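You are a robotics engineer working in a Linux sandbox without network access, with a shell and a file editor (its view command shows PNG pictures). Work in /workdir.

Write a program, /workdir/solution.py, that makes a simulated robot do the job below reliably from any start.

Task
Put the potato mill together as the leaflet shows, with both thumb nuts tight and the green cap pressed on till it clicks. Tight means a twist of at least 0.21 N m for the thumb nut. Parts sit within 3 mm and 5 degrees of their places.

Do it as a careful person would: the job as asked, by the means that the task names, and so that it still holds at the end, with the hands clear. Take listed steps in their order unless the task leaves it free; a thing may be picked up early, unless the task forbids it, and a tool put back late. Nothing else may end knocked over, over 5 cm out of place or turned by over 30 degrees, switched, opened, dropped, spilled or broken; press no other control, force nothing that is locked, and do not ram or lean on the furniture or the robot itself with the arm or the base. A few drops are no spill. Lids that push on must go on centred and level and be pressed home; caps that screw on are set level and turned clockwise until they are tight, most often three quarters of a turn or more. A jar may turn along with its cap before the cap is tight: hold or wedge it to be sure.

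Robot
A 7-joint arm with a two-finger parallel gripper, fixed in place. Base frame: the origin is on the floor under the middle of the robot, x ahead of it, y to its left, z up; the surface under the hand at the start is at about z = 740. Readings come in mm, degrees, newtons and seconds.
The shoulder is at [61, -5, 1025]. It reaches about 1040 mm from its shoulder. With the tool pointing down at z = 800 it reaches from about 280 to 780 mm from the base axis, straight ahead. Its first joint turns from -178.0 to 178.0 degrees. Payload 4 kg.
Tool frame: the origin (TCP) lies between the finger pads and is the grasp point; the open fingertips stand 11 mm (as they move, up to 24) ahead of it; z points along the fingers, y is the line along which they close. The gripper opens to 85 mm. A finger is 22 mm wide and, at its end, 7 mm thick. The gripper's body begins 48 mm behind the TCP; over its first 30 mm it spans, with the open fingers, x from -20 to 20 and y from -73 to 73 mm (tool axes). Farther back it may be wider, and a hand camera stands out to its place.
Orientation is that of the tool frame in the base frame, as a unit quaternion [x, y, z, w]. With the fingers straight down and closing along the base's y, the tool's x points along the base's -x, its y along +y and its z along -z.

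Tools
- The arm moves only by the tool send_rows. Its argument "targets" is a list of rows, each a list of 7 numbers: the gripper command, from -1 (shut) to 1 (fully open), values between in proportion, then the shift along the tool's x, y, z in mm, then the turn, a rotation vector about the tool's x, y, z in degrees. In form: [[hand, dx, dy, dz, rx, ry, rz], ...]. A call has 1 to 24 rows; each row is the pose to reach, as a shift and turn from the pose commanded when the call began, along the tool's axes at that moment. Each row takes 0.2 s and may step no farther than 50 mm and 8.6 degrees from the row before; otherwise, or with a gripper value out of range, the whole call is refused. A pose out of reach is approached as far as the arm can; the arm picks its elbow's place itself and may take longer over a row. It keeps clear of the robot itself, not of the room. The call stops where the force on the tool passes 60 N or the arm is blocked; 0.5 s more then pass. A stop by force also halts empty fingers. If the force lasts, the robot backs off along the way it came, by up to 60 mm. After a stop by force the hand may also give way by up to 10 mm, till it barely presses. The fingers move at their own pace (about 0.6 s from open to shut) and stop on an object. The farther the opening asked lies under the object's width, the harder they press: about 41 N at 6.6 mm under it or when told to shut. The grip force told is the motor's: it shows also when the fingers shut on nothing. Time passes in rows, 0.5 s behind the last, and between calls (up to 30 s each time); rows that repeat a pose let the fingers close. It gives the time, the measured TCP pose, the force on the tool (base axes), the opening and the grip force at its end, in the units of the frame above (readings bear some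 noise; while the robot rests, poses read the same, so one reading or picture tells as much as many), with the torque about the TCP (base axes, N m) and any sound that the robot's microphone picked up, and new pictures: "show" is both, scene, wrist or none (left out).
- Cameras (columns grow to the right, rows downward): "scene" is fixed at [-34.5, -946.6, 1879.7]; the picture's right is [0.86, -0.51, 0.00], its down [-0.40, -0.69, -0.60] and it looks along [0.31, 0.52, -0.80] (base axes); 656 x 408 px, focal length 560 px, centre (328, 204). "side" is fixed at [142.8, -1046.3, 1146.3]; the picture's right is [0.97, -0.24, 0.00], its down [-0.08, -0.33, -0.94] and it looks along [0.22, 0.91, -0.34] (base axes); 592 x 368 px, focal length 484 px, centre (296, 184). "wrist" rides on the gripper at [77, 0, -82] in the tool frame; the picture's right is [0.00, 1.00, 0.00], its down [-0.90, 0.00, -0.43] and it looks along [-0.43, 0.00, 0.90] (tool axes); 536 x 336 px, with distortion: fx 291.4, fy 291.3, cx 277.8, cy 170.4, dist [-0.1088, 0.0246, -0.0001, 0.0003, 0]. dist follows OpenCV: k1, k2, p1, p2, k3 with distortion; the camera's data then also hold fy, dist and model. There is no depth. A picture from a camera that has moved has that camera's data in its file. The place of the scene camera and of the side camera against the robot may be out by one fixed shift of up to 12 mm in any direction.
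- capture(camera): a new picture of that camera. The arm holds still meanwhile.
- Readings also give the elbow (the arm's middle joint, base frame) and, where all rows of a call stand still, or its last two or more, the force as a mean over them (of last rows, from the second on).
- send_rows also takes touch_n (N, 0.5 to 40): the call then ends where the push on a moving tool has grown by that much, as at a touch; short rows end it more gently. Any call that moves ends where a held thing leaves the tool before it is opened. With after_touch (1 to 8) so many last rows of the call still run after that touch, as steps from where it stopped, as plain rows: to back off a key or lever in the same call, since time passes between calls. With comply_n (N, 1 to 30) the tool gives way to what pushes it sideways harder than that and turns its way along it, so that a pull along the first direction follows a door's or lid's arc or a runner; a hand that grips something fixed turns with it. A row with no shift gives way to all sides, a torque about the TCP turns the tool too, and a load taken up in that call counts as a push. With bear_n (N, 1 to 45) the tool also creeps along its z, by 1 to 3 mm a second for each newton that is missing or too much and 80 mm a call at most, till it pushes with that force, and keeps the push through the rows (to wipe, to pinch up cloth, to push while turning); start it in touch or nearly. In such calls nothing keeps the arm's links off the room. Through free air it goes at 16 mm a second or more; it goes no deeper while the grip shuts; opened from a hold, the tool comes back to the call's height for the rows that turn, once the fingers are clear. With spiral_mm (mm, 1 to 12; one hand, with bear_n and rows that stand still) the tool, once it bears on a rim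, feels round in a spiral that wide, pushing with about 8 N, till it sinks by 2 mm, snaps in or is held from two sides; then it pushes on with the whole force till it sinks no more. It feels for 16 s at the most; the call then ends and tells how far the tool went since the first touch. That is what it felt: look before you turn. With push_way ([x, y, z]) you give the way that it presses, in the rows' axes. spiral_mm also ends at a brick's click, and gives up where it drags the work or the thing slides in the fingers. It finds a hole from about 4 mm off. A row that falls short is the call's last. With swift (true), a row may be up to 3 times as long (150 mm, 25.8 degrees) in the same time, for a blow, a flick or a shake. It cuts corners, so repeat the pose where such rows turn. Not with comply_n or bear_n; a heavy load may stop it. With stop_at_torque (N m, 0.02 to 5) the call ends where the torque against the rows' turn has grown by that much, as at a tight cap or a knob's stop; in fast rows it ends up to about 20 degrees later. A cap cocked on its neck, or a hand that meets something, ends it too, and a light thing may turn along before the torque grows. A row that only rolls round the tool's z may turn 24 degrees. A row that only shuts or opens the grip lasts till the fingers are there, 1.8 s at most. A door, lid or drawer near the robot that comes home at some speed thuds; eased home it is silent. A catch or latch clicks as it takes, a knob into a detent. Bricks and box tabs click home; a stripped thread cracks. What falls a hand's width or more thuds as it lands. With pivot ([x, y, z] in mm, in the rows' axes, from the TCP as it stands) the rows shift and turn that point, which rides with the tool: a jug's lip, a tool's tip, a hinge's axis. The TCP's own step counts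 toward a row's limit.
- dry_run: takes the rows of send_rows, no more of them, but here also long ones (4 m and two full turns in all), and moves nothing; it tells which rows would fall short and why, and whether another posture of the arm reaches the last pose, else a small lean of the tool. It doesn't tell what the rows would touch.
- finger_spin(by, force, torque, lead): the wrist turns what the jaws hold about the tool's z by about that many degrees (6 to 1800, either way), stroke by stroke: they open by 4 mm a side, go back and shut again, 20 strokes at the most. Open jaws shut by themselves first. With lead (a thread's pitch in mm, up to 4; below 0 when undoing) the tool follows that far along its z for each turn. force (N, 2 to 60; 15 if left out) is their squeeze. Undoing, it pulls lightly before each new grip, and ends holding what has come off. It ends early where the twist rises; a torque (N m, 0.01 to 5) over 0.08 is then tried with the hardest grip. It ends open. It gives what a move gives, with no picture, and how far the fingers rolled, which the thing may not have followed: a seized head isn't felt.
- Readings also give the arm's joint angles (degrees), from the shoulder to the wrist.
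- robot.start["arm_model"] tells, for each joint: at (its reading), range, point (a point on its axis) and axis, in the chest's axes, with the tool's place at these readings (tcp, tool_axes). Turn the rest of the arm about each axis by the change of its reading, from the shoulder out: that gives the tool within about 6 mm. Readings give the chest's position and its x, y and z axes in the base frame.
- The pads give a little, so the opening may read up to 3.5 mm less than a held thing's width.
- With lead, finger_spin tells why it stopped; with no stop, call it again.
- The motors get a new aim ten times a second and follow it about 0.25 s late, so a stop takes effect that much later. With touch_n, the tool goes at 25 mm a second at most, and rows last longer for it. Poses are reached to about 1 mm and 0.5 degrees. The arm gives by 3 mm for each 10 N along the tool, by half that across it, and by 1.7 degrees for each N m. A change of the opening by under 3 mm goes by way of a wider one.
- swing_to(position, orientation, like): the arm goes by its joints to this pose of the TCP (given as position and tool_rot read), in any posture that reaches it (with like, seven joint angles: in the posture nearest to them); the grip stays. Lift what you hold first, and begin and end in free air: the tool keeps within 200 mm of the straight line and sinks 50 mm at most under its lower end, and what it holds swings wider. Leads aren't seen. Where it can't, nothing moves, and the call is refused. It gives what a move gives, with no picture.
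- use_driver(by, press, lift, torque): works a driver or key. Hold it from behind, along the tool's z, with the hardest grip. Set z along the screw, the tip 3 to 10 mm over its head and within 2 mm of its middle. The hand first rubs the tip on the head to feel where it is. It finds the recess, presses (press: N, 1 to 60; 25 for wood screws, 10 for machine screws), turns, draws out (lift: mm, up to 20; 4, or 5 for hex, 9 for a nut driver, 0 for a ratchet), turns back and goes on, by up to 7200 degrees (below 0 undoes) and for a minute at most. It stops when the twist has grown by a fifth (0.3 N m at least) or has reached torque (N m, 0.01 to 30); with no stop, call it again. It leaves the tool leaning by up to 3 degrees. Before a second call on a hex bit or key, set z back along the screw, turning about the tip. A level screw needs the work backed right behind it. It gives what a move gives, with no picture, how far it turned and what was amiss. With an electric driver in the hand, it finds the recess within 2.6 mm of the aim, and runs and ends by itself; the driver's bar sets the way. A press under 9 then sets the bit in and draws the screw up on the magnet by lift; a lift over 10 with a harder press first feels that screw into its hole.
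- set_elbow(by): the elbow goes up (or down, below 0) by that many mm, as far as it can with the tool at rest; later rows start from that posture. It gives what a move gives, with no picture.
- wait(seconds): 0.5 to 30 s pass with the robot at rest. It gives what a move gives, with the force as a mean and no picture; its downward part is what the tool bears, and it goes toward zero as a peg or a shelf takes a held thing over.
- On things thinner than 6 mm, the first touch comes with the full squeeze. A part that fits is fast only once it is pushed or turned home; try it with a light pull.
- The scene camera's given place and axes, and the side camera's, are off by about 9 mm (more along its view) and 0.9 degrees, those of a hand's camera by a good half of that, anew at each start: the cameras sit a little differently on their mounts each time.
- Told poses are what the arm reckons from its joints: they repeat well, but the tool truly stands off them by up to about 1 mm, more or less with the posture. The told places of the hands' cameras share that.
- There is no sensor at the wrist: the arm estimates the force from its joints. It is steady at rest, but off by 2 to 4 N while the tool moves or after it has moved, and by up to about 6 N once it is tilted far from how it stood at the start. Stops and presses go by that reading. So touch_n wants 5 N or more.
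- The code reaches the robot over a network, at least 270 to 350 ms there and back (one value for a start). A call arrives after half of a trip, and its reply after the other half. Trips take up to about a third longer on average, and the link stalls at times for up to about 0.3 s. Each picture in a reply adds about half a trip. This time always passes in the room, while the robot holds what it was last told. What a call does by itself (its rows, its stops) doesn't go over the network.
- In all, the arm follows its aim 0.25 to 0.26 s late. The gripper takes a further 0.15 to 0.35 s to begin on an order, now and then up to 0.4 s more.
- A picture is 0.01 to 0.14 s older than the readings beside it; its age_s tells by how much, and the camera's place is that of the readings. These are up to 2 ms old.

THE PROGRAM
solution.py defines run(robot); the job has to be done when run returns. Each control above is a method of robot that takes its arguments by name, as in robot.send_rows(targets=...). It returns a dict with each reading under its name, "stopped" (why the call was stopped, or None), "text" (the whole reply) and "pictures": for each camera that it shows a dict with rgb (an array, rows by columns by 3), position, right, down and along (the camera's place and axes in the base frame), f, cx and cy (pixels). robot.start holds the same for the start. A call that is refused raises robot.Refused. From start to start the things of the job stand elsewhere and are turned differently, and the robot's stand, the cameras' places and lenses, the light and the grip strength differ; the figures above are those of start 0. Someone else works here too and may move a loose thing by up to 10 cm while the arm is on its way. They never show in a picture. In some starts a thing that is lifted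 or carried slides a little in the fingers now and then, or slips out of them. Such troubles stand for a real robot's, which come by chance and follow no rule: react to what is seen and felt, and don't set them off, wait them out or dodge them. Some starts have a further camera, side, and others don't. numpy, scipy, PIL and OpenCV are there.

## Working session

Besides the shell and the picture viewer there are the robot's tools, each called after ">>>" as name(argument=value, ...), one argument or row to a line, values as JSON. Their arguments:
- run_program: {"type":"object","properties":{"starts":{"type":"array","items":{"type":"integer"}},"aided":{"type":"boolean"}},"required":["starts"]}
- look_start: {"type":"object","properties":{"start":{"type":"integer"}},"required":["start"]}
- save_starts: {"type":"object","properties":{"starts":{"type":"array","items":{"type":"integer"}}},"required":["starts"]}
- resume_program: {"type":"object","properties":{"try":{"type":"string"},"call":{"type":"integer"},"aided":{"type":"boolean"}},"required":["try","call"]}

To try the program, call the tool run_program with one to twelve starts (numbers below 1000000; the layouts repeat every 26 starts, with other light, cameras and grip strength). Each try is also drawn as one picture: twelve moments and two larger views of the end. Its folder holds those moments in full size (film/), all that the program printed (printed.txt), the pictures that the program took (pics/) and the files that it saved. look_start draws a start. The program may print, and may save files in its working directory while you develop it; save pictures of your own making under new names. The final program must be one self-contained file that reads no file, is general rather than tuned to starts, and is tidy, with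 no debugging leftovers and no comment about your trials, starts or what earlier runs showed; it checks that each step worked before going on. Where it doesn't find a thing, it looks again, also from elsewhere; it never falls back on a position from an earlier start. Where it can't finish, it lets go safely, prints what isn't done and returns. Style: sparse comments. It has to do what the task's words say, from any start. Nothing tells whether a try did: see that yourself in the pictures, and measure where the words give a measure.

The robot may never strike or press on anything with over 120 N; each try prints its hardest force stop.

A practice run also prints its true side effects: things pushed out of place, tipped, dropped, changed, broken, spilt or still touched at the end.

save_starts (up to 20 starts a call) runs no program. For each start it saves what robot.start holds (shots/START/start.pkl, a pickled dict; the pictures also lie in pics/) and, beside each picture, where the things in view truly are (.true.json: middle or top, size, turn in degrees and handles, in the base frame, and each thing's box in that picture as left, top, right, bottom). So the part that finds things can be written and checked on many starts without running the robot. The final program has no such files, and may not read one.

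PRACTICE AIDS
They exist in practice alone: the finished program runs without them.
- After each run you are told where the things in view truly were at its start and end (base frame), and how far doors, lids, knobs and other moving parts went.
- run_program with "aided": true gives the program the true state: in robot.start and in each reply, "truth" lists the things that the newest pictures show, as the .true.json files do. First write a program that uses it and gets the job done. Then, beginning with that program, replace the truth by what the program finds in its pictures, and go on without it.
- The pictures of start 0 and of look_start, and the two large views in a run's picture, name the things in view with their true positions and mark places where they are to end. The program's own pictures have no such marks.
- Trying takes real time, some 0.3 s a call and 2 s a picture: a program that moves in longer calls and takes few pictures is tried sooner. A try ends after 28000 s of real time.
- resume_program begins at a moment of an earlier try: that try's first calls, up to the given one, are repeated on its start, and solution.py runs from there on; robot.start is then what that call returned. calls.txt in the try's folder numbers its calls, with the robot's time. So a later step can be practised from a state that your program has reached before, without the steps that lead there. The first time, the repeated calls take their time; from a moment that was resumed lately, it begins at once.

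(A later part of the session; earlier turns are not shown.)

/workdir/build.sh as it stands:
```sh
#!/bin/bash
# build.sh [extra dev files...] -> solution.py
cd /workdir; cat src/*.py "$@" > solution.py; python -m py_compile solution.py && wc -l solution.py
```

```bash
cd /workdir && cat dev/hook.py dev/world.py dev/run_dev.py dev/plantest.py dev/lib.py dev/lay.py
```

```text
# ---- development hooks
import pickle, time, os
_log=open('log.txt','a',buffering=1)
def log(*a):
    print(*[np.round(x,2).tolist() if isinstance(x,(np.ndarray,float)) else x for x in a],file=_log)
class Spy:
    def __init__(s,r):
        s.r=r; s.start=r.start; s.Refused=r.Refused; s.n=0; s.truth=list(r.start.get('truth',[])); s.last=r.start; s.shots=0; s.t0=time.time()
    def __getattr__(s,name):
        def call(**k):
            s.n+=1
            try: o=getattr(s.r,name)(**k)
            except s.Refused as e:
                log(f'  #{s.n} {name} REFUSED',str(e)[:200]); raise
            if 'truth' in o and o.get('pictures'):
                s.truth=o['truth']+[t for t in s.truth if s.n<45 and not any(t['name']==u['name'] and t['centre']==u['centre'] for u in o['truth'])]
            if name=='capture':
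                p=o['pictures'][k['camera']]
                p=dict(p,rgb=np.asarray(p['rgb'],np.uint8)); pickle.dump(dict(pic=p,o={a:b for a,b in s.last.items() if a not in('pictures','truth','text')},truth=o.get('truth')),open(f'p{s.n:04d}.pkl','wb'))
                log(f'  #{s.n} capture',k['camera'])
            elif name!='dry_run':
                s.last=o
                extra=[l for l in o['text'].split('\n') if not l.startswith(('time_s','position','tool_rot','force','wrist_t','gripper_','joint a','elbow','chest','mean f','joints allow','stopped in'))]
                kk={a:b for a,b in k.items() if a not in('targets','show','position','orientation','like')}
                if 'targets' in k: kk['n']=len(k['targets']); kk['to']=np.round(k['targets'][-1],1).tolist()
                log(f'  #{s.n} {name}',kk,'t',round(o['time_s'],1),'p',np.round(o['position'],1).tolist(),'F',np.round(o['force'],0).astype(int).tolist(),'w',o['gripper_width'],'q',np.round(o['joint angles']).astype(int).tolist(),o['stopped'] or '',' | '.join(extra)[:400])
            return o
        return call
KINDS={'mill base':BASE,'catch bowl':BOWL,'mill hopper':HOPPER,'sieve disc':SIEVE,'paddle spindle':SPINDLE,'brass collar':COLLAR,'black sleeve':BLACK,'cream sleeve':CREAM,'bridge bar':BRIDGE,'mill crank':CRANK,'thumb nut':NUT,'end cap':CAP,'leaflet':LEAFLET,'parts stand':STAND}
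def from_truth(t):
    k=KINDS[t['name']]; c=np.array(t['centre'],float)
    if t['tilt']<20: return Thing(k,pose([c[0],c[1],t['foot_top_z'][0]],rz(t['yaw'])))
    R=rz(t["yaw"])@rx(t["tilt"])
    return Thing(k,pose(c-R@[0,0,k.height/2],R))
def things_of(ts):
    out=[]
    for t in ts:
        if t['name'] in KINDS:
            n=from_truth(t)
            if not any(o.kind is n.kind and norm(o.middle()-n.middle())<12 for o in out): out.append(n)
    return out
def error(job,thing):
    c=[t for t in job.arm.robot.truth if KINDS.get(t['name']) is thing.kind]
    if not c: return ''
    m=apply(thing.T,thing.kind.height/2*Z) if thing.kind not in (LEAFLET,CRANK) else thing.middle(); t=min(c,key=lambda t:norm(m-t['centre']))
    return f"TRUE-est {np.round(t['centre']-m,1).tolist()} c {[int(x) for x in t['centre']]} yaw {t['yaw']}/{bearing(thing.T[:3,0]):.0f} tilt {t['tilt']}/{angle(thing.T[:3,2],Z):.1f}"
def dump(job):
    a=job.arm
    pickle.dump(dict(things=[(t.kind.name,t.T,t.placed) for t in job.things],steps=[job.things.index(s.thing) for s in job.steps if s.thing],outline=job.outline,mount=a.mount,bias=a.bias,hand=a.hand,t=a.reply['time_s'],p=a.reply['position']),open(f'state{a.robot.n:04d}.pkl','wb'))
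    return round(a.reply['time_s'])
def restore(job):
    import glob
    a=job.arm; S=[(pickle.load(open(f,'rb')),f) for f in glob.glob('/workdir/runs/*/state*.pkl')]
    s,f=min((s for s in S if 'steps' in s[0]),key=lambda s:abs(s[0]['t']-a.reply['time_s'])+norm(np.array(s[0]['p'])-a.reply['position']))
    log('restored',f); K={k.name:k for k in KINDS.values()}
    for n,T,pl in s['things']:
        job.things.append(Thing(K[n],T)); job.things[-1].placed=pl
    for st,i in zip(job.steps,s['steps']): st.thing=job.things[i]
    job.outline=s['outline']
    a.mount,a.bias,a.hand=s['mount'],s['bias'],s['hand']; a.note(a.reply); np.save('mount.npy',a.mount)
def run(robot):
    import traceback
    robot=Spy(robot); job=Job(robot)
    try:
        if robot.start['time_s']>1: restore(job)
        else: job.survey(); job.clear_site()
        for step in job.steps[:LAST]:
            if not step.thing: job.perform(step)
        log('DONE'); print('done')
    except Failed as e: log('FAILED',e); print('failed',e)
    except Exception: log('CRASH',traceback.format_exc()); print('crash')
    log('real',time.time()-robot.t0,'cpu',time.process_time(),'sim',job.arm.reply['time_s'])
LAST=99
from lay import *
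odd=sys.argv[1]=='odd'
for s in map(int,sys.argv[2:]):
    W=layout(s)
    job=Job.__new__(Job); job.things=W; job.steps=leaflet_steps(); job.outline=np.vstack([t.cloud() for t in W if t.kind is not LEAFLET])
    out=[];t0=time.time(); rng=np.random.default_rng(s)
    for step in job.steps[2:]:
        p=job.plan_clearing(step)
        if p: out.append(f'CLEAR-{step.kind.name}/{p.cost:.0f}'); p.thing.T=p.goal
    for step in job.steps:
        k=step.kind; o=k.name[:4]+':'
        if not job.loose(k):
            out.append(o+'?'); t=Thing(k,job.goals(step)[0]); t.placed=True; W.append(t); continue
        if odd and len(k.rests)>1 and k is not BOWL:
            for t in job.loose(k):
                if t.upright() and t.T[2,3]<741: t.T=k.lying(np.r_[t.middle()[:2],TABLE],rng.choice(k.rests[1:]),rng.uniform(0,360))
            o+=f'[{angle(t.T[:3,2],Z):.0f}]'
        t1=time.time()
        try:
            mv=job.choose(step,[]); t=mv[0].thing; o+='>'.join(f'{p.grip.lean:.0f}/{p.cost:.0f}' for p in mv)
        except Failed: o+='NONE'; t=job.loose(k)[0]; mv=[]
        if time.time()-t1>10: o+=f'({time.time()-t1:.0f}s)'
        t.T=job.goals(step)[0]; t.placed=True
        if len(mv)!=1 or mv[0].cost>14 or odd and '[' in o: out.append(o)
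    print(s,*out,round(time.time()-t0),flush=True)
import glob,pickle,sys,json
sys.path.insert(0,'/workdir/dev')
from mont import mont
SRC=''.join(open(f).read() for f in sorted(glob.glob('/workdir/src/*.py')))
exec(compile(SRC,'src','exec'))
def overlay(v,items,P=None,h=None,out=440,others=(),dots=True):
    rgb=getattr(v,'raw',v.rgb)
    if P is None: s=out/v.size[0]; M=np.array([[s,0,.5*s-.5],[0,s,.5*s-.5]]); sz=(out,int(v.size[1]*s))
    else:
        u=v.pixels(np.array(P,float)); s=out/(2*h); M=np.array([[s,0,out/2-u[0]*s],[0,s,out/2-u[1]*s]]); sz=(out,out)
    g=200/np.percentile(rgb,90)
    im=cv2.warpAffine(np.clip(rgb[:,:,::-1]*g,0,255).astype(np.uint8),M,sz,flags=cv2.INTER_CUBIC)
    for sh,T in items:
        Q,n=v.outline(sh,T,others)
        for q in v.pixels(apply(T,Q))@M[:,:2].T+M[:,2]:
            cv2.circle(im,(int(q[0]*8),int(q[1]*8)),6,(0,255,0),-1,cv2.LINE_AA,3)
    return im
import sys,time; sys.path.insert(0,'dev')
from lib import *
from s2 import truth
exec(open('/workdir/dev/world.py').read())
def log(*a): pass
def layout(s):
    T=truth(s)+(truth(s+26) if s<14 else [])
    for f in sorted(glob.glob(f'/workdir/runs/008_start{s}/p*.pkl')+glob.glob(f'/workdir/runs/012_start{s}/p00[0-2]*.pkl')): T+=pickle.load(open(f,'rb'))['truth'] or []
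    W=things_of(T); base=[t for t in W if t.kind is BASE][0]
    if not any(t.kind is LEAFLET for t in W):
        ahead=s in (0,2,4,7,11,12); d=X if ahead else Y
        m=max((t.cloud()@d).max() for t in W if abs((t.middle()-base.middle())@np.cross(Z,d))<240)
        p=base.T[:3,3]+(m+12+96-base.T[:3,3]@d)*d; W.append(Thing(LEAFLET,pose(p,rz(-90*ahead))))
    return W
def topmap(W,c,h=200,out=400,extra=()):
    im=np.full((out,out,3),255,np.uint8); s=out/2/h
    col={'red':(0,0,220),'green':(0,160,0),'brass':(0,170,220),'cream':(120,200,230),'wood':(60,110,160),'black':(0,0,0),'grey':(140,140,140),'paper':(230,180,120)}
    def dot(P,cc):
        for p in P: cv2.circle(im,(int(out/2+s*(p[0]-c[0])),int(out/2-s*(p[1]-c[1]))),1,cc,-1)
    dot(TRUNK,(255,0,255))
    for t in sorted(W,key=lambda t:-t.shape.radius): dot(t.cloud(),col[t.kind.tint])
    for P in extra: dot(P,(255,0,0))
    d=unit((SHOULDER-c)[:2]); cv2.arrowedLine(im,(out//2+int(150*d[0]),out//2-int(150*d[1])),(out//2+int(190*d[0]),out//2-int(190*d[1])),(255,0,255),2)
    return im
```

```bash
cd /workdir && ./build.sh dev/hook.py dev/world.py dev/run_dev.py
```

```text
1601 solution.py
```

>>> run_program(
  starts=[12,13,16,18,20,23],
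  aided=true,
)

```text
start 12: the program ran to its end; ended at 145 s after 59 calls; force stops 0; side effects: none; picture: runs/012_start12/film.png
truly, at the start (base frame, mm): mill base middle [518.0, -142.0, 821.0], turned -3.0 degrees; catch bowl middle [331.0, 207.0, 766.0], turned 174.0 degrees; mill hopper middle [548.0, 267.0, 766.0], turned 16.0 degrees; sieve disc middle [363.0, -296.0, 749.0], turned 177.0 degrees; paddle spindle middle [580.0, -274.0, 798.0], turned 163.0 degrees; brass collar middle [457.0, -499.0, 752.0], turned 103.0 degrees; black sleeve middle [346.0, -103.0, 770.0], turned 121.0 degrees; cream sleeve middle [363.0, -214.0, 766.0], turned -168.0 degrees; black sleeve middle [391.0, -443.0, 770.0], turned -60.0 degrees; cream sleeve middle [420.0, -376.0, 766.0], turned -171.0 degrees; bridge bar middle [288.0, -51.0, 746.0], turned -91.0 degrees; mill crank middle [690.0, -449.0, 765.0], turned 168.0 degrees; thumb nut middle [242.0, -317.0, 747.0], turned 140.0 degrees; thumb nut middle [315.0, -425.0, 747.0], turned -27.0 degrees; end cap middle [342.0, -168.0, 749.0], turned -136.0 degrees; parts stand middle [528.0, -365.0, 756.0], turned -90.0 degrees
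truly, at the end (base frame, mm): mill base middle [518.0, -142.0, 821.0], turned -3.0 degrees; catch bowl middle [331.0, 207.0, 766.0], turned 174.0 degrees; mill hopper middle [548.0, 267.0, 766.0], turned 16.0 degrees; sieve disc middle [363.0, -296.0, 749.0], turned 177.0 degrees; paddle spindle middle [580.0, -274.0, 798.0], turned 163.0 degrees; brass collar middle [457.0, -499.0, 752.0], turned 103.0 degrees; black sleeve middle [607.0, -122.0, 767.0], turned 115.0 degrees; cream sleeve middle [363.0, -214.0, 766.0], turned -168.0 degrees; black sleeve middle [425.0, -137.0, 788.0], turned -18.0 degrees; cream sleeve middle [420.0, -376.0, 766.0], turned -171.0 degrees; bridge bar middle [288.0, -51.0, 746.0], turned -91.0 degrees; mill crank middle [690.0, -449.0, 765.0], turned 168.0 degrees; thumb nut middle [242.0, -317.0, 747.0], turned 140.0 degrees; thumb nut middle [315.0, -425.0, 747.0], turned -27.0 degrees; end cap middle [342.0, -168.0, 749.0], turned -136.0 degrees; parts stand middle [528.0, -365.0, 756.0], turned -90.0 degrees
black sleeve: it slipped out of the fingers
failed no grip was found for it

start 13: the program ran to its end; ended at 1145 s after 495 calls; force stops 0; side effects: none; picture: runs/012_start13/film.png
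truly, at the start (base frame, mm): mill base middle [95.0, 585.0, 821.0], turned 0.0 degrees; catch bowl middle [-269.0, 483.0, 766.0], turned -12.0 degrees; mill hopper middle [-174.0, 641.0, 766.0], turned 0.0 degrees; sieve disc middle [301.0, 456.0, 749.0], turned 13.0 degrees; paddle spindle middle [323.0, 708.0, 788.0], turned -1.0 degrees; brass collar middle [221.0, 687.0, 752.0], turned 93.0 degrees; black sleeve middle [177.0, 697.0, 770.0], turned -48.0 degrees; cream sleeve middle [40.0, 715.0, 766.0], turned 104.0 degrees; black sleeve middle [288.0, 566.0, 780.0], turned -163.0 degrees; cream sleeve middle [433.0, 525.0, 766.0], turned -142.0 degrees; bridge bar middle [54.0, 401.0, 746.0], turned -173.0 degrees; mill crank middle [498.0, 428.0, 765.0], turned -79.0 degrees; thumb nut middle [436.0, 442.0, 747.0], turned -23.0 degrees; thumb nut middle [512.0, 576.0, 747.0], turned 58.0 degrees; end cap middle [-74.0, 541.0, 749.0], turned -60.0 degrees
truly, at the end (base frame, mm): mill base middle [94.0, 583.0, 821.0], turned -1.0 degrees; catch bowl middle [95.0, 581.0, 784.0], turned -104.0 degrees; mill hopper middle [94.0, 582.0, 844.0], turned -1.0 degrees; sieve disc middle [94.0, 583.0, 831.0], turned 42.0 degrees; paddle spindle middle [94.0, 583.0, 872.0], turned -1.0 degrees; brass collar middle [94.0, 583.0, 865.0], turned 45.0 degrees; black sleeve middle [188.0, 581.0, 788.0], turned -115.0 degrees; cream sleeve middle [187.0, 581.0, 852.0], turned 60.0 degrees; black sleeve middle [0.0, 585.0, 788.0], turned -98.0 degrees; cream sleeve middle [0.0, 585.0, 852.0], turned -39.0 degrees; bridge bar middle [94.0, 583.0, 884.0], turned 179.0 degrees; mill crank middle [498.0, 428.0, 765.0], turned -79.0 degrees; thumb nut middle [188.0,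 581.0, 897.0], turned -56.0 degrees; thumb nut middle [0.0, 584.0, 897.0], turned 41.0 degrees; end cap middle [-74.0, 541.0, 749.0], turned -60.0 degrees; leaflet middle [151.0, 841.0, 873.0], turned 0.0 degrees
black sleeve: it slipped out of the fingers
failed it does not get tight

start 16: the program ran to its end; ended at 1175 s after 496 calls; force stops 0; side effects: none; picture: runs/012_start16/film.png
truly, at the start (base frame, mm): mill base middle [115.0, 543.0, 821.0], turned -1.0 degrees; catch bowl middle [-197.0, 387.0, 766.0], turned 136.0 degrees; mill hopper middle [-136.0, 568.0, 766.0], turned 6.0 degrees; sieve disc middle [70.0, 329.0, 749.0], turned 94.0 degrees; paddle spindle middle [443.0, 428.0, 788.0], turned -29.0 degrees; brass collar middle [254.0, 420.0, 752.0], turned 122.0 degrees; black sleeve middle [214.0, 662.0, 770.0], turned 141.0 degrees; cream sleeve middle [575.0, 411.0, 766.0], turned -114.0 degrees; black sleeve middle [369.0, 364.0, 770.0], turned 23.0 degrees; cream sleeve middle [540.0, 662.0, 766.0], turned 68.0 degrees; bridge bar middle [61.0, 418.0, 746.0], turned 4.0 degrees; mill crank middle [478.0, 342.0, 765.0], turned 2.0 degrees; thumb nut middle [347.0, 432.0, 747.0], turned -26.0 degrees; thumb nut middle [523.0, 439.0, 747.0], turned 66.0 degrees; end cap middle [-120.0, 703.0, 749.0], turned 18.0 degrees
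truly, at the end (base frame, mm): mill base middle [115.0, 543.0, 821.0], turned -1.0 degrees; catch bowl middle [116.0, 541.0, 784.0], turned 26.0 degrees; mill hopper middle [116.0, 543.0, 844.0], turned -1.0 degrees; sieve disc middle [116.0, 544.0, 831.0], turned 96.0 degrees; paddle spindle middle [116.0, 544.0, 872.0], turned -1.0 degrees; brass collar middle [116.0, 543.0, 865.0], turned 166.0 degrees; black sleeve middle [22.0, 544.0, 788.0], turned 103.0 degrees; cream sleeve middle [209.0, 541.0, 852.0], turned -176.0 degrees; black sleeve middle [209.0, 542.0, 788.0], turned 52.0 degrees; cream sleeve middle [22.0, 544.0, 852.0], turned 48.0 degrees; bridge bar middle [116.0, 543.0, 884.0], turned -1.0 degrees; mill crank middle [478.0, 342.0, 765.0], turned 2.0 degrees; thumb nut middle [209.0, 541.0, 897.0], turned -82.0 degrees; thumb nut middle [21.0, 544.0, 897.0], turned 160.0 degrees; leaflet middle [176.0, 797.0, 873.0], turned -2.0 degrees; parts stand middle [415.0, 577.0, 756.0], turned 0.0 degrees
bridge: it slipped out of the fingers
failed it does not get tight

start 18: the program ran to its end; ended at 927 s after 383 calls; force stops 0; side effects: none; picture: runs/012_start18/film.png
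truly, at the start (base frame, mm): mill base middle [139.0, 469.0, 821.0], turned -9.0 degrees; catch bowl middle [-136.0, 349.0, 766.0], turned -38.0 degrees; mill hopper middle [-199.0, 586.0, 766.0], turned -81.0 degrees; sieve disc middle [430.0, 285.0, 749.0], turned 127.0 degrees; paddle spindle middle [435.0, 718.0, 788.0], turned -166.0 degrees; brass collar middle [297.0, 371.0, 752.0], turned 112.0 degrees; black sleeve middle [359.0, 606.0, 749.0], turned -176.0 degrees; cream sleeve middle [449.0, 379.0, 766.0], turned -33.0 degrees; black sleeve middle [465.0, 664.0, 770.0], turned 94.0 degrees; cream sleeve middle [507.0, 497.0, 776.0], turned 173.0 degrees; bridge bar middle [136.0, 318.0, 746.0], turned 4.0 degrees; mill crank middle [552.0, 363.0, 765.0], turned 74.0 degrees; thumb nut middle [139.0, 255.0, 747.0], turned 31.0 degrees; thumb nut middle [522.0, 621.0, 747.0], turned 146.0 degrees; end cap middle [-67.0, 544.0, 749.0], turned 140.0 degrees; parts stand middle [421.0, 510.0, 756.0], turned 3.0 degrees
truly, at the end (base frame, mm): mill base middle [138.0, 469.0, 821.0], turned -9.0 degrees; catch bowl middle [139.0, 471.0, 784.0], turned 11.0 degrees; mill hopper middle [138.0, 469.0, 844.0], turned -9.0 degrees; sieve disc middle [138.0, 468.0, 831.0], turned 178.0 degrees; paddle spindle middle [138.0, 469.0, 873.0], turned -10.0 degrees; brass collar middle [138.0, 468.0, 865.0], turned -166.0 degrees; black sleeve middle [231.0, 454.0, 788.0], turned -16.0 degrees; cream sleeve middle [46.0, 483.0, 852.0], turned 80.0 degrees; black sleeve middle [45.0, 483.0, 788.0], turned 99.0 degrees; cream sleeve middle [232.0, 455.0, 852.0], turned 134.0 degrees; bridge bar middle [138.0, 469.0, 884.0], turned -9.0 degrees; mill crank middle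 [552.0, 363.0, 765.0], turned 74.0 degrees; thumb nut middle [45.0, 483.0, 899.0], turned -120.0 degrees; thumb nut middle [522.0, 621.0, 747.0], turned 146.0 degrees; end cap middle [-67.0, 544.0, 749.0], turned 140.0 degrees; leaflet middle [156.0, 747.0, 873.0], turned -1.0 degrees
black sleeve: it is not where it was
bowl: it does not show in its place
failed it does not get tight

start 20: the program ran to its end; ended at 148 s after 59 calls; force stops 0; side effects: none; picture: runs/012_start20/film.png
truly, at the start (base frame, mm): mill base middle [195.0, 553.0, 821.0], turned 9.0 degrees; catch bowl middle [-110.0, 407.0, 766.0], turned -111.0 degrees; mill hopper middle [-133.0, 642.0, 766.0], turned 105.0 degrees; sieve disc middle [393.0, 317.0, 749.0], turned 20.0 degrees; paddle spindle middle [532.0, 712.0, 788.0], turned -160.0 degrees; brass collar middle [280.0, 397.0, 752.0], turned -78.0 degrees; black sleeve middle [600.0, 384.0, 770.0], turned -149.0 degrees; cream sleeve middle [609.0, 548.0, 766.0], turned -63.0 degrees; black sleeve middle [633.0, 751.0, 770.0], turned 150.0 degrees; cream sleeve middle [550.0, 371.0, 766.0], turned -94.0 degrees; bridge bar middle [141.0, 388.0, 746.0], turned 5.0 degrees; mill crank middle [575.0, 469.0, 765.0], turned -18.0 degrees; thumb nut middle [501.0, 390.0, 747.0], turned 43.0 degrees; thumb nut middle [366.0, 443.0, 747.0], turned -120.0 degrees; end cap middle [-1.0, 344.0, 749.0], turned 130.0 degrees
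truly, at the end (base frame, mm): mill base middle [195.0, 553.0, 821.0], turned 9.0 degrees; catch bowl middle [-110.0, 407.0, 766.0], turned -111.0 degrees; mill hopper middle [-133.0, 642.0, 766.0], turned 105.0 degrees; sieve disc middle [393.0, 317.0, 749.0], turned 20.0 degrees; paddle spindle middle [532.0, 712.0, 788.0], turned -160.0 degrees; brass collar middle [280.0, 397.0, 752.0], turned -78.0 degrees; black sleeve middle [288.0, 568.0, 788.0], turned -95.0 degrees; cream sleeve middle [609.0, 548.0, 766.0], turned -63.0 degrees; black sleeve middle [633.0, 751.0, 770.0], turned 150.0 degrees; cream sleeve middle [550.0, 371.0, 766.0], turned -94.0 degrees; bridge bar middle [141.0, 388.0, 746.0], turned 5.0 degrees; mill crank middle [575.0, 469.0, 765.0], turned -18.0 degrees; thumb nut middle [501.0, 390.0, 747.0], turned 43.0 degrees; thumb nut middle [366.0, 443.0, 747.0], turned -120.0 degrees; end cap middle [-1.0, 344.0, 749.0], turned 130.0 degrees; parts stand middle [465.0, 577.0, 756.0], turned 0.0 degrees
failed no grip was found for it

start 23: the program ran to its end; ended at 645 s after 309 calls; force stops 0; side effects: none; picture: runs/012_start23/film.png
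truly, at the start (base frame, mm): mill base middle [51.0, 500.0, 821.0], turned -11.0 degrees; catch bowl middle [-250.0, 382.0, 766.0], turned -133.0 degrees; mill hopper middle [-214.0, 654.0, 766.0], turned -83.0 degrees; sieve disc middle [191.0, 277.0, 749.0], turned 131.0 degrees; paddle spindle middle [396.0, 733.0, 788.0], turned -57.0 degrees; brass collar middle [392.0, 272.0, 752.0], turned -113.0 degrees; black sleeve middle [253.0, 421.0, 770.0], turned -31.0 degrees; cream sleeve middle [412.0, 637.0, 766.0], turned 110.0 degrees; black sleeve middle [369.0, 660.0, 770.0], turned -110.0 degrees; cream sleeve middle [372.0, 620.0, 749.0], turned 174.0 degrees; bridge bar middle [-30.0, 294.0, 746.0], turned 166.0 degrees; mill crank middle [348.0, 424.0, 765.0], turned 5.0 degrees; thumb nut middle [322.0, 360.0, 747.0], turned -12.0 degrees; thumb nut middle [485.0, 448.0, 747.0], turned 11.0 degrees; end cap middle [51.0, 619.0, 749.0], turned 64.0 degrees; leaflet middle [95.0, 759.0, 873.0], turned 0.0 degrees
truly, at the end (base frame, mm): mill base middle [51.0, 500.0, 821.0], turned -11.0 degrees; catch bowl middle [51.0, 502.0, 784.0], turned -100.0 degrees; mill hopper middle [51.0, 499.0, 844.0], turned -11.0 degrees; sieve disc middle [50.0, 501.0, 831.0], turned 146.0 degrees; paddle spindle middle [50.0, 501.0, 873.0], turned -11.0 degrees; brass collar middle [314.0, 444.0, 752.0], turned -57.0 degrees; black sleeve middle [-41.0, 518.0, 788.0], turned 22.0 degrees; cream sleeve middle [-41.0, 517.0, 852.0], turned 176.0 degrees; black sleeve middle [143.0, 482.0, 788.0], turned -127.0 degrees; cream sleeve middle [144.0, 481.0, 852.0], turned -3.0 degrees; bridge bar middle [-30.0, 294.0, 746.0], turned 166.0 degrees; mill crank middle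 [348.0, 424.0, 765.0], turned 6.0 degrees; thumb nut middle [322.0, 360.0, 747.0], turned -12.0 degrees; thumb nut middle [485.0, 448.0, 747.0], turned 11.0 degrees; end cap middle [-189.0, 499.0, 749.0], turned 154.0 degrees; parts stand middle [351.0, 530.0, 756.0], turned 0.0 degrees
bowl: it does not show in the fingers
brass collar: it slipped out of the fingers
failed no grip was found for it
```

```bash
cd /workdir && for s in 12 20; do echo "--- $s"; grep -v '^  #' runs/012_start$s/log.txt | cut -c1-220; done
```

```text
--- 12
found leaflet [103.42, 0.71] TRUE-est [-0.2, -0.1, 0.5] c [759, -95, 873] yaw -90.0/-90 tilt 0/0.0
found parts stand [102.77, 0.84] TRUE-est [2.7, -1.2, 0.0] c [528, -365, 756] yaw -90.0/-90 tilt 0/0.0
found bridge [94.45, 0.87] TRUE-est [1.9, -0.4, 0.0] c [288, -51, 746] yaw -91.0/89 tilt 0/0.0
found sieve disc [54.89, 0.83] TRUE-est [1.8, -0.6, -0.5] c [363, -296, 749] yaw 177.0/0 tilt 0/0.0
found hopper [113.04, 0.75] TRUE-est [1.6, -0.4, 0.0] c [548, 267, 766] yaw 16.0/16 tilt 0/0.0
found bowl [28.62, 0.75] TRUE-est [1.7, -1.3, 0.0] c [331, 207, 766] yaw 174.0/0 tilt 0/0.0
found cap [19.54, 0.88] TRUE-est [1.8, -0.9, 0.0] c [342, -168, 749] yaw -136.0/0 tilt 0/0.0
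found brass collar [26.6, 0.92] TRUE-est [2.4, -1.8, 0.0] c [457, -499, 752] yaw 103.0/0 tilt 0/0.0
found thumb nut [23.19, 0.88] TRUE-est [2.0, -0.9, -0.5] c [242, -317, 747] yaw 140.0/0 tilt 0/0.0
found thumb nut [18.03, 0.86] TRUE-est [2.2, -1.6, -0.5] c [315, -425, 747] yaw -27.0/0 tilt 0/0.0
found cream sleeve [31.51, 0.9] TRUE-est [1.9, -1.0, 0.0] c [363, -214, 766] yaw -168.0/0 tilt 0/0.0
found cream sleeve [29.65, 0.9] TRUE-est [2.4, -0.6, 0.0] c [420, -376, 766] yaw -171.0/0 tilt 0/0.0
found black sleeve [36.71, 0.95] TRUE-est [2.3, -0.3, 0.0] c [346, -103, 770] yaw 121.0/0 tilt 0/0.0
found black sleeve [33.87, 0.95] TRUE-est [1.8, -1.2, 0.0] c [391, -443, 770] yaw -60.0/0 tilt 0/0.0
found crank [37.74, 0.81] TRUE-est [2.8, -1.7, 0.0] c [690, -449, 765] yaw 168.0/168 tilt 0/0.0
found spindle [60.22, 0.82] TRUE-est [2.1, -0.5, 0.5] c [580, -274, 798] yaw 163.0/163 tilt 0/0.0
mount [-4.88, 0.81, -1.22] [-0.01, 0.15, 0.42] []
===== black sleeve 20 40
plan [(np.float64(0.0), 5)] 48
pick black sleeve lean 0.0 cost 5.39 support 0.9 moved 0.54 TRUE-est [2.1, -0.6, 0.0] c [391, -443, 770] yaw -60.0/120 tilt 0/0.0
width 20.0 20
  slid? 0.71 [-0.05, 0.36, 0.11] [0.72, -0.03, -0.0]
in hand 0.73 0.73 shift [0.02, 0.3, 0.01] turn [0.06, -0.02, -0.0] TRUE-est [2.3, 0.2, 0.0] c [404, -129, 954] yaw -18.0/162 tilt 0/0.1
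mate [215, 192] [0.2, -0.48, -0.39] [0.05, -0.07, 0.02] TRUE-est [1.6, -0.0, 0.4] c [518, -142, 821] yaw -3.0/177 tilt 0/0.1
  slid? 0.61 [-5.56, 0.28, 10.59] [-1.23, -14.68, -0.16]
in hand 0.59 0.59 shift [0.03, -0.07, -0.01] turn [0.0, -0.0, -0.0] TRUE-est [1.8, 0.2, 0.0] c [424, -137, 943] yaw -18.0/162 tilt 0/0.1
mate [414, 393] [-0.05, 0.03, -0.14] [0.02, -0.08, -0.04] TRUE-est [1.8, -0.0, 0.5] c [518, -142, 821] yaw -3.0/177 tilt 0/0.2
down left 0.25 rise 144.0 [-0.53, -0.14] [-0.1, 1.0, -0.8]
placed 0.85 [-0.34, -0.44, 0.0] TRUE-est [2.9, 0.1, 0.8] c [425, -137, 788] yaw -18.0/162 tilt 0/0.2
===== black sleeve 41 110
plan [(np.float64(0.0), 7)] 48
pick black sleeve lean 0.0 cost 6.71 support 0.85 moved 0.62 TRUE-est [2.3, 0.4, 0.0] c [346, -103, 770] yaw 121.0/-165 tilt 0/0.0
width 19.2 20
TROUBLE it slipped out of the fingers
base now [-0.23, 0.12, 0.0] TRUE-est [2.0, -0.2, 0.5] c [518, -142, 821] yaw -3.0/177 tilt 0/0.2
seated? [242, 86] [-0.5, -0.45, -0.0] 0.11
found black sleeve [34.07, 0.87] TRUE-est [2.6, -0.1, 0.5] c [607, -122, 767] yaw 115.0/115 tilt 90/91.0
FAILED no grip was found for it
real 357.76 cpu 92.49 sim 144.2
--- 20
found leaflet [94.92, 0.72] TRUE-est [-1.3, -3.4, 0.5] c [203, 801, 873] yaw 2.0/2 tilt 0/0.0
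found parts stand [127.97, 0.93] TRUE-est [-1.1, -0.4, 0.0] c [465, 577, 756] yaw 0.0/-0 tilt 0/0.0
found bridge [92.78, 0.87] TRUE-est [-1.8, -1.1, 0.0] c [141, 388, 746] yaw 5.0/5 tilt 0/0.0
found sieve disc [54.31, 0.85] TRUE-est [-2.2, -1.2, -0.5] c [393, 317, 749] yaw 20.0/0 tilt 0/0.0
found hopper [100.23, 0.8] TRUE-est [-2.4, -0.5, 0.0] c [-133, 642, 766] yaw 105.0/105 tilt 0/0.0
found bowl [48.18, 0.78] TRUE-est [-1.8, -0.4, 0.0] c [-110, 407, 766] yaw -111.0/0 tilt 0/0.0
found cap [15.92, 0.84] TRUE-est [-2.1, -1.2, 0.0] c [-1, 344, 749] yaw 130.0/0 tilt 0/0.0
found thumb nut [27.59, 0.9] TRUE-est [-2.1, -0.6, -0.5] c [366, 443, 747] yaw -120.0/0 tilt 0/0.0
found brass collar [27.46, 0.88] TRUE-est [-2.0, -0.5, 0.0] c [280, 397, 752] yaw -78.0/0 tilt 0/0.0
found thumb nut [24.15, 0.86] TRUE-est [-1.0, -0.8, -0.5] c [501, 390, 747] yaw 43.0/0 tilt 0/0.0
found cream sleeve [27.18, 0.88] TRUE-est [-1.3, -0.9, 0.0] c [609, 548, 766] yaw -63.0/0 tilt 0/0.0
found cream sleeve [25.4, 0.85] TRUE-est [-1.4, -0.5, 0.0] c [550, 371, 766] yaw -94.0/0 tilt 0/0.0
found black sleeve [28.28, 0.88] TRUE-est [-1.3, -0.4, 0.0] c [633, 751, 770] yaw 150.0/0 tilt 0/0.0
found black sleeve [27.52, 0.88] TRUE-est [-1.8, -0.8, 0.0] c [600, 384, 770] yaw -149.0/0 tilt 0/0.0
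found crank [49.22, 0.87] TRUE-est [-1.6, -0.9, 0.0] c [575, 469, 765] yaw -18.0/-18 tilt 0/0.0
found spindle [52.12, 0.77] TRUE-est [-1.7, 0.0, 0.5] c [532, 712, 788] yaw -160.0/20 tilt 0/0.0
mount [3.49, -1.12, 3.09] [-0.14, -0.23, -0.21] []
===== black sleeve 20 42
plan [(np.float64(12.000000000000002), 7)] 48
pick black sleeve lean 12.0 cost 6.77 support 0.88 moved 0.97 TRUE-est [-1.4, -0.1, 0.0] c [600, 384, 770] yaw -149.0/-165 tilt 0/0.0
width 18.6 20
  slid? 0.7 [-4.28, 0.32, 5.87] [0.04, 4.61, 0.01]
in hand 0.35 0.7 shift [-4.28, 0.32, 5.87] turn [0.04, 4.61, 0.01] TRUE-est [-0.0, 4.0, 9.3] c [281, 547, 956] yaw -90.0/-111 tilt 1/4.6
mate [443, 426] [0.19, -0.14, -0.6] [0.07, -0.01, -0.03] TRUE-est [-1.6, -0.2, 0.6] c [195, 553, 821] yaw 9.0/9 tilt 0/0.1
  slid? 0.7 [2.73, 0.03, -5.64] [0.26, -3.12, 0.04]
in hand 0.66 0.66 shift [0.01, -0.11, -0.02] turn [-0.04, -0.02, -0.01] TRUE-est [-0.2, 5.0, 9.2] c [288, 572, 954] yaw -90.0/-111 tilt 4/0.3
mate [808, 775] [-0.08, -0.04, -0.1] [0.05, -0.02, -0.05] TRUE-est [-1.5, -0.1, 0.7] c [195, 553, 821] yaw 9.0/9 tilt 0/0.1
down left 87.59 rise 144.0 [-0.24, 0.14] [-0.9, -2.5, 0.0]
  slid? 0.64 [-0.07, 0.08, -0.62] [0.19, -0.76, 0.03]
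in hand 0.65 0.65 shift [-0.08, 0.1, -0.03] turn [0.05, -0.05, 0.01] TRUE-est [-0.5, 5.0, 8.5] c [289, 573, 952] yaw -90.0/-111 tilt 4/0.3
mate [1208, 1161] [0.09, 0.05, -0.11] [-0.0, 0.01, 0.01] TRUE-est [-1.6, -0.2, 0.8] c [195, 553, 821] yaw 9.0/9 tilt 0/0.1
down left 87.25 rise 144.0 [-0.11, 0.39] [1.2, -1.9, 1.0]
  slid? 0.67 [0.75, 0.14, -3.72] [0.13, -3.39, 0.02]
in hand 0.49 0.67 shift [0.75, 0.14, -3.72] turn [0.13, -3.39, 0.02] TRUE-est [-0.6, 2.8, 4.8] c [289, 572, 952] yaw -90.0/-111 tilt 5/3.3
mate [1624, 1565] [-0.01, -0.02, -0.0] [0.03, -0.01, -0.02] TRUE-est [-1.6, -0.1, 0.8] c [195, 553, 821] yaw 9.0/9 tilt 0/0.2
down left 90.85 rise 144.0 [0.12, -0.3] [0.9, -2.3, -0.4]
  slid? 0.69 [0.66, 0.29, -3.8] [-0.21, -3.29, -0.05]
in hand 0.57 0.69 shift [0.66, 0.29, -3.8] turn [-0.21, -3.29, -0.05] TRUE-est [-2.1, 1.1, 1.8] c [288, 571, 949] yaw -89.0/-111 tilt 4/3.4
mate [2001, 1924] [0.02, 0.01, -0.04] [-0.02, 0.01, 0.02] TRUE-est [-1.6, -0.2, 0.9] c [195, 553, 821] yaw 9.0/9 tilt 0/0.1
down left 1.3 rise 144.0 [0.53, 0.23] [2.4, -1.2, 1.5]
placed 0.79 [0.92, -0.16, 0.0] TRUE-est [-2.4, 0.4, 0.8] c [288, 568, 788] yaw -95.0/-111 tilt 0/0.1
===== black sleeve 59 147
FAILED no grip was found for it
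real 387.43 cpu 81.16 sim 147.0
```

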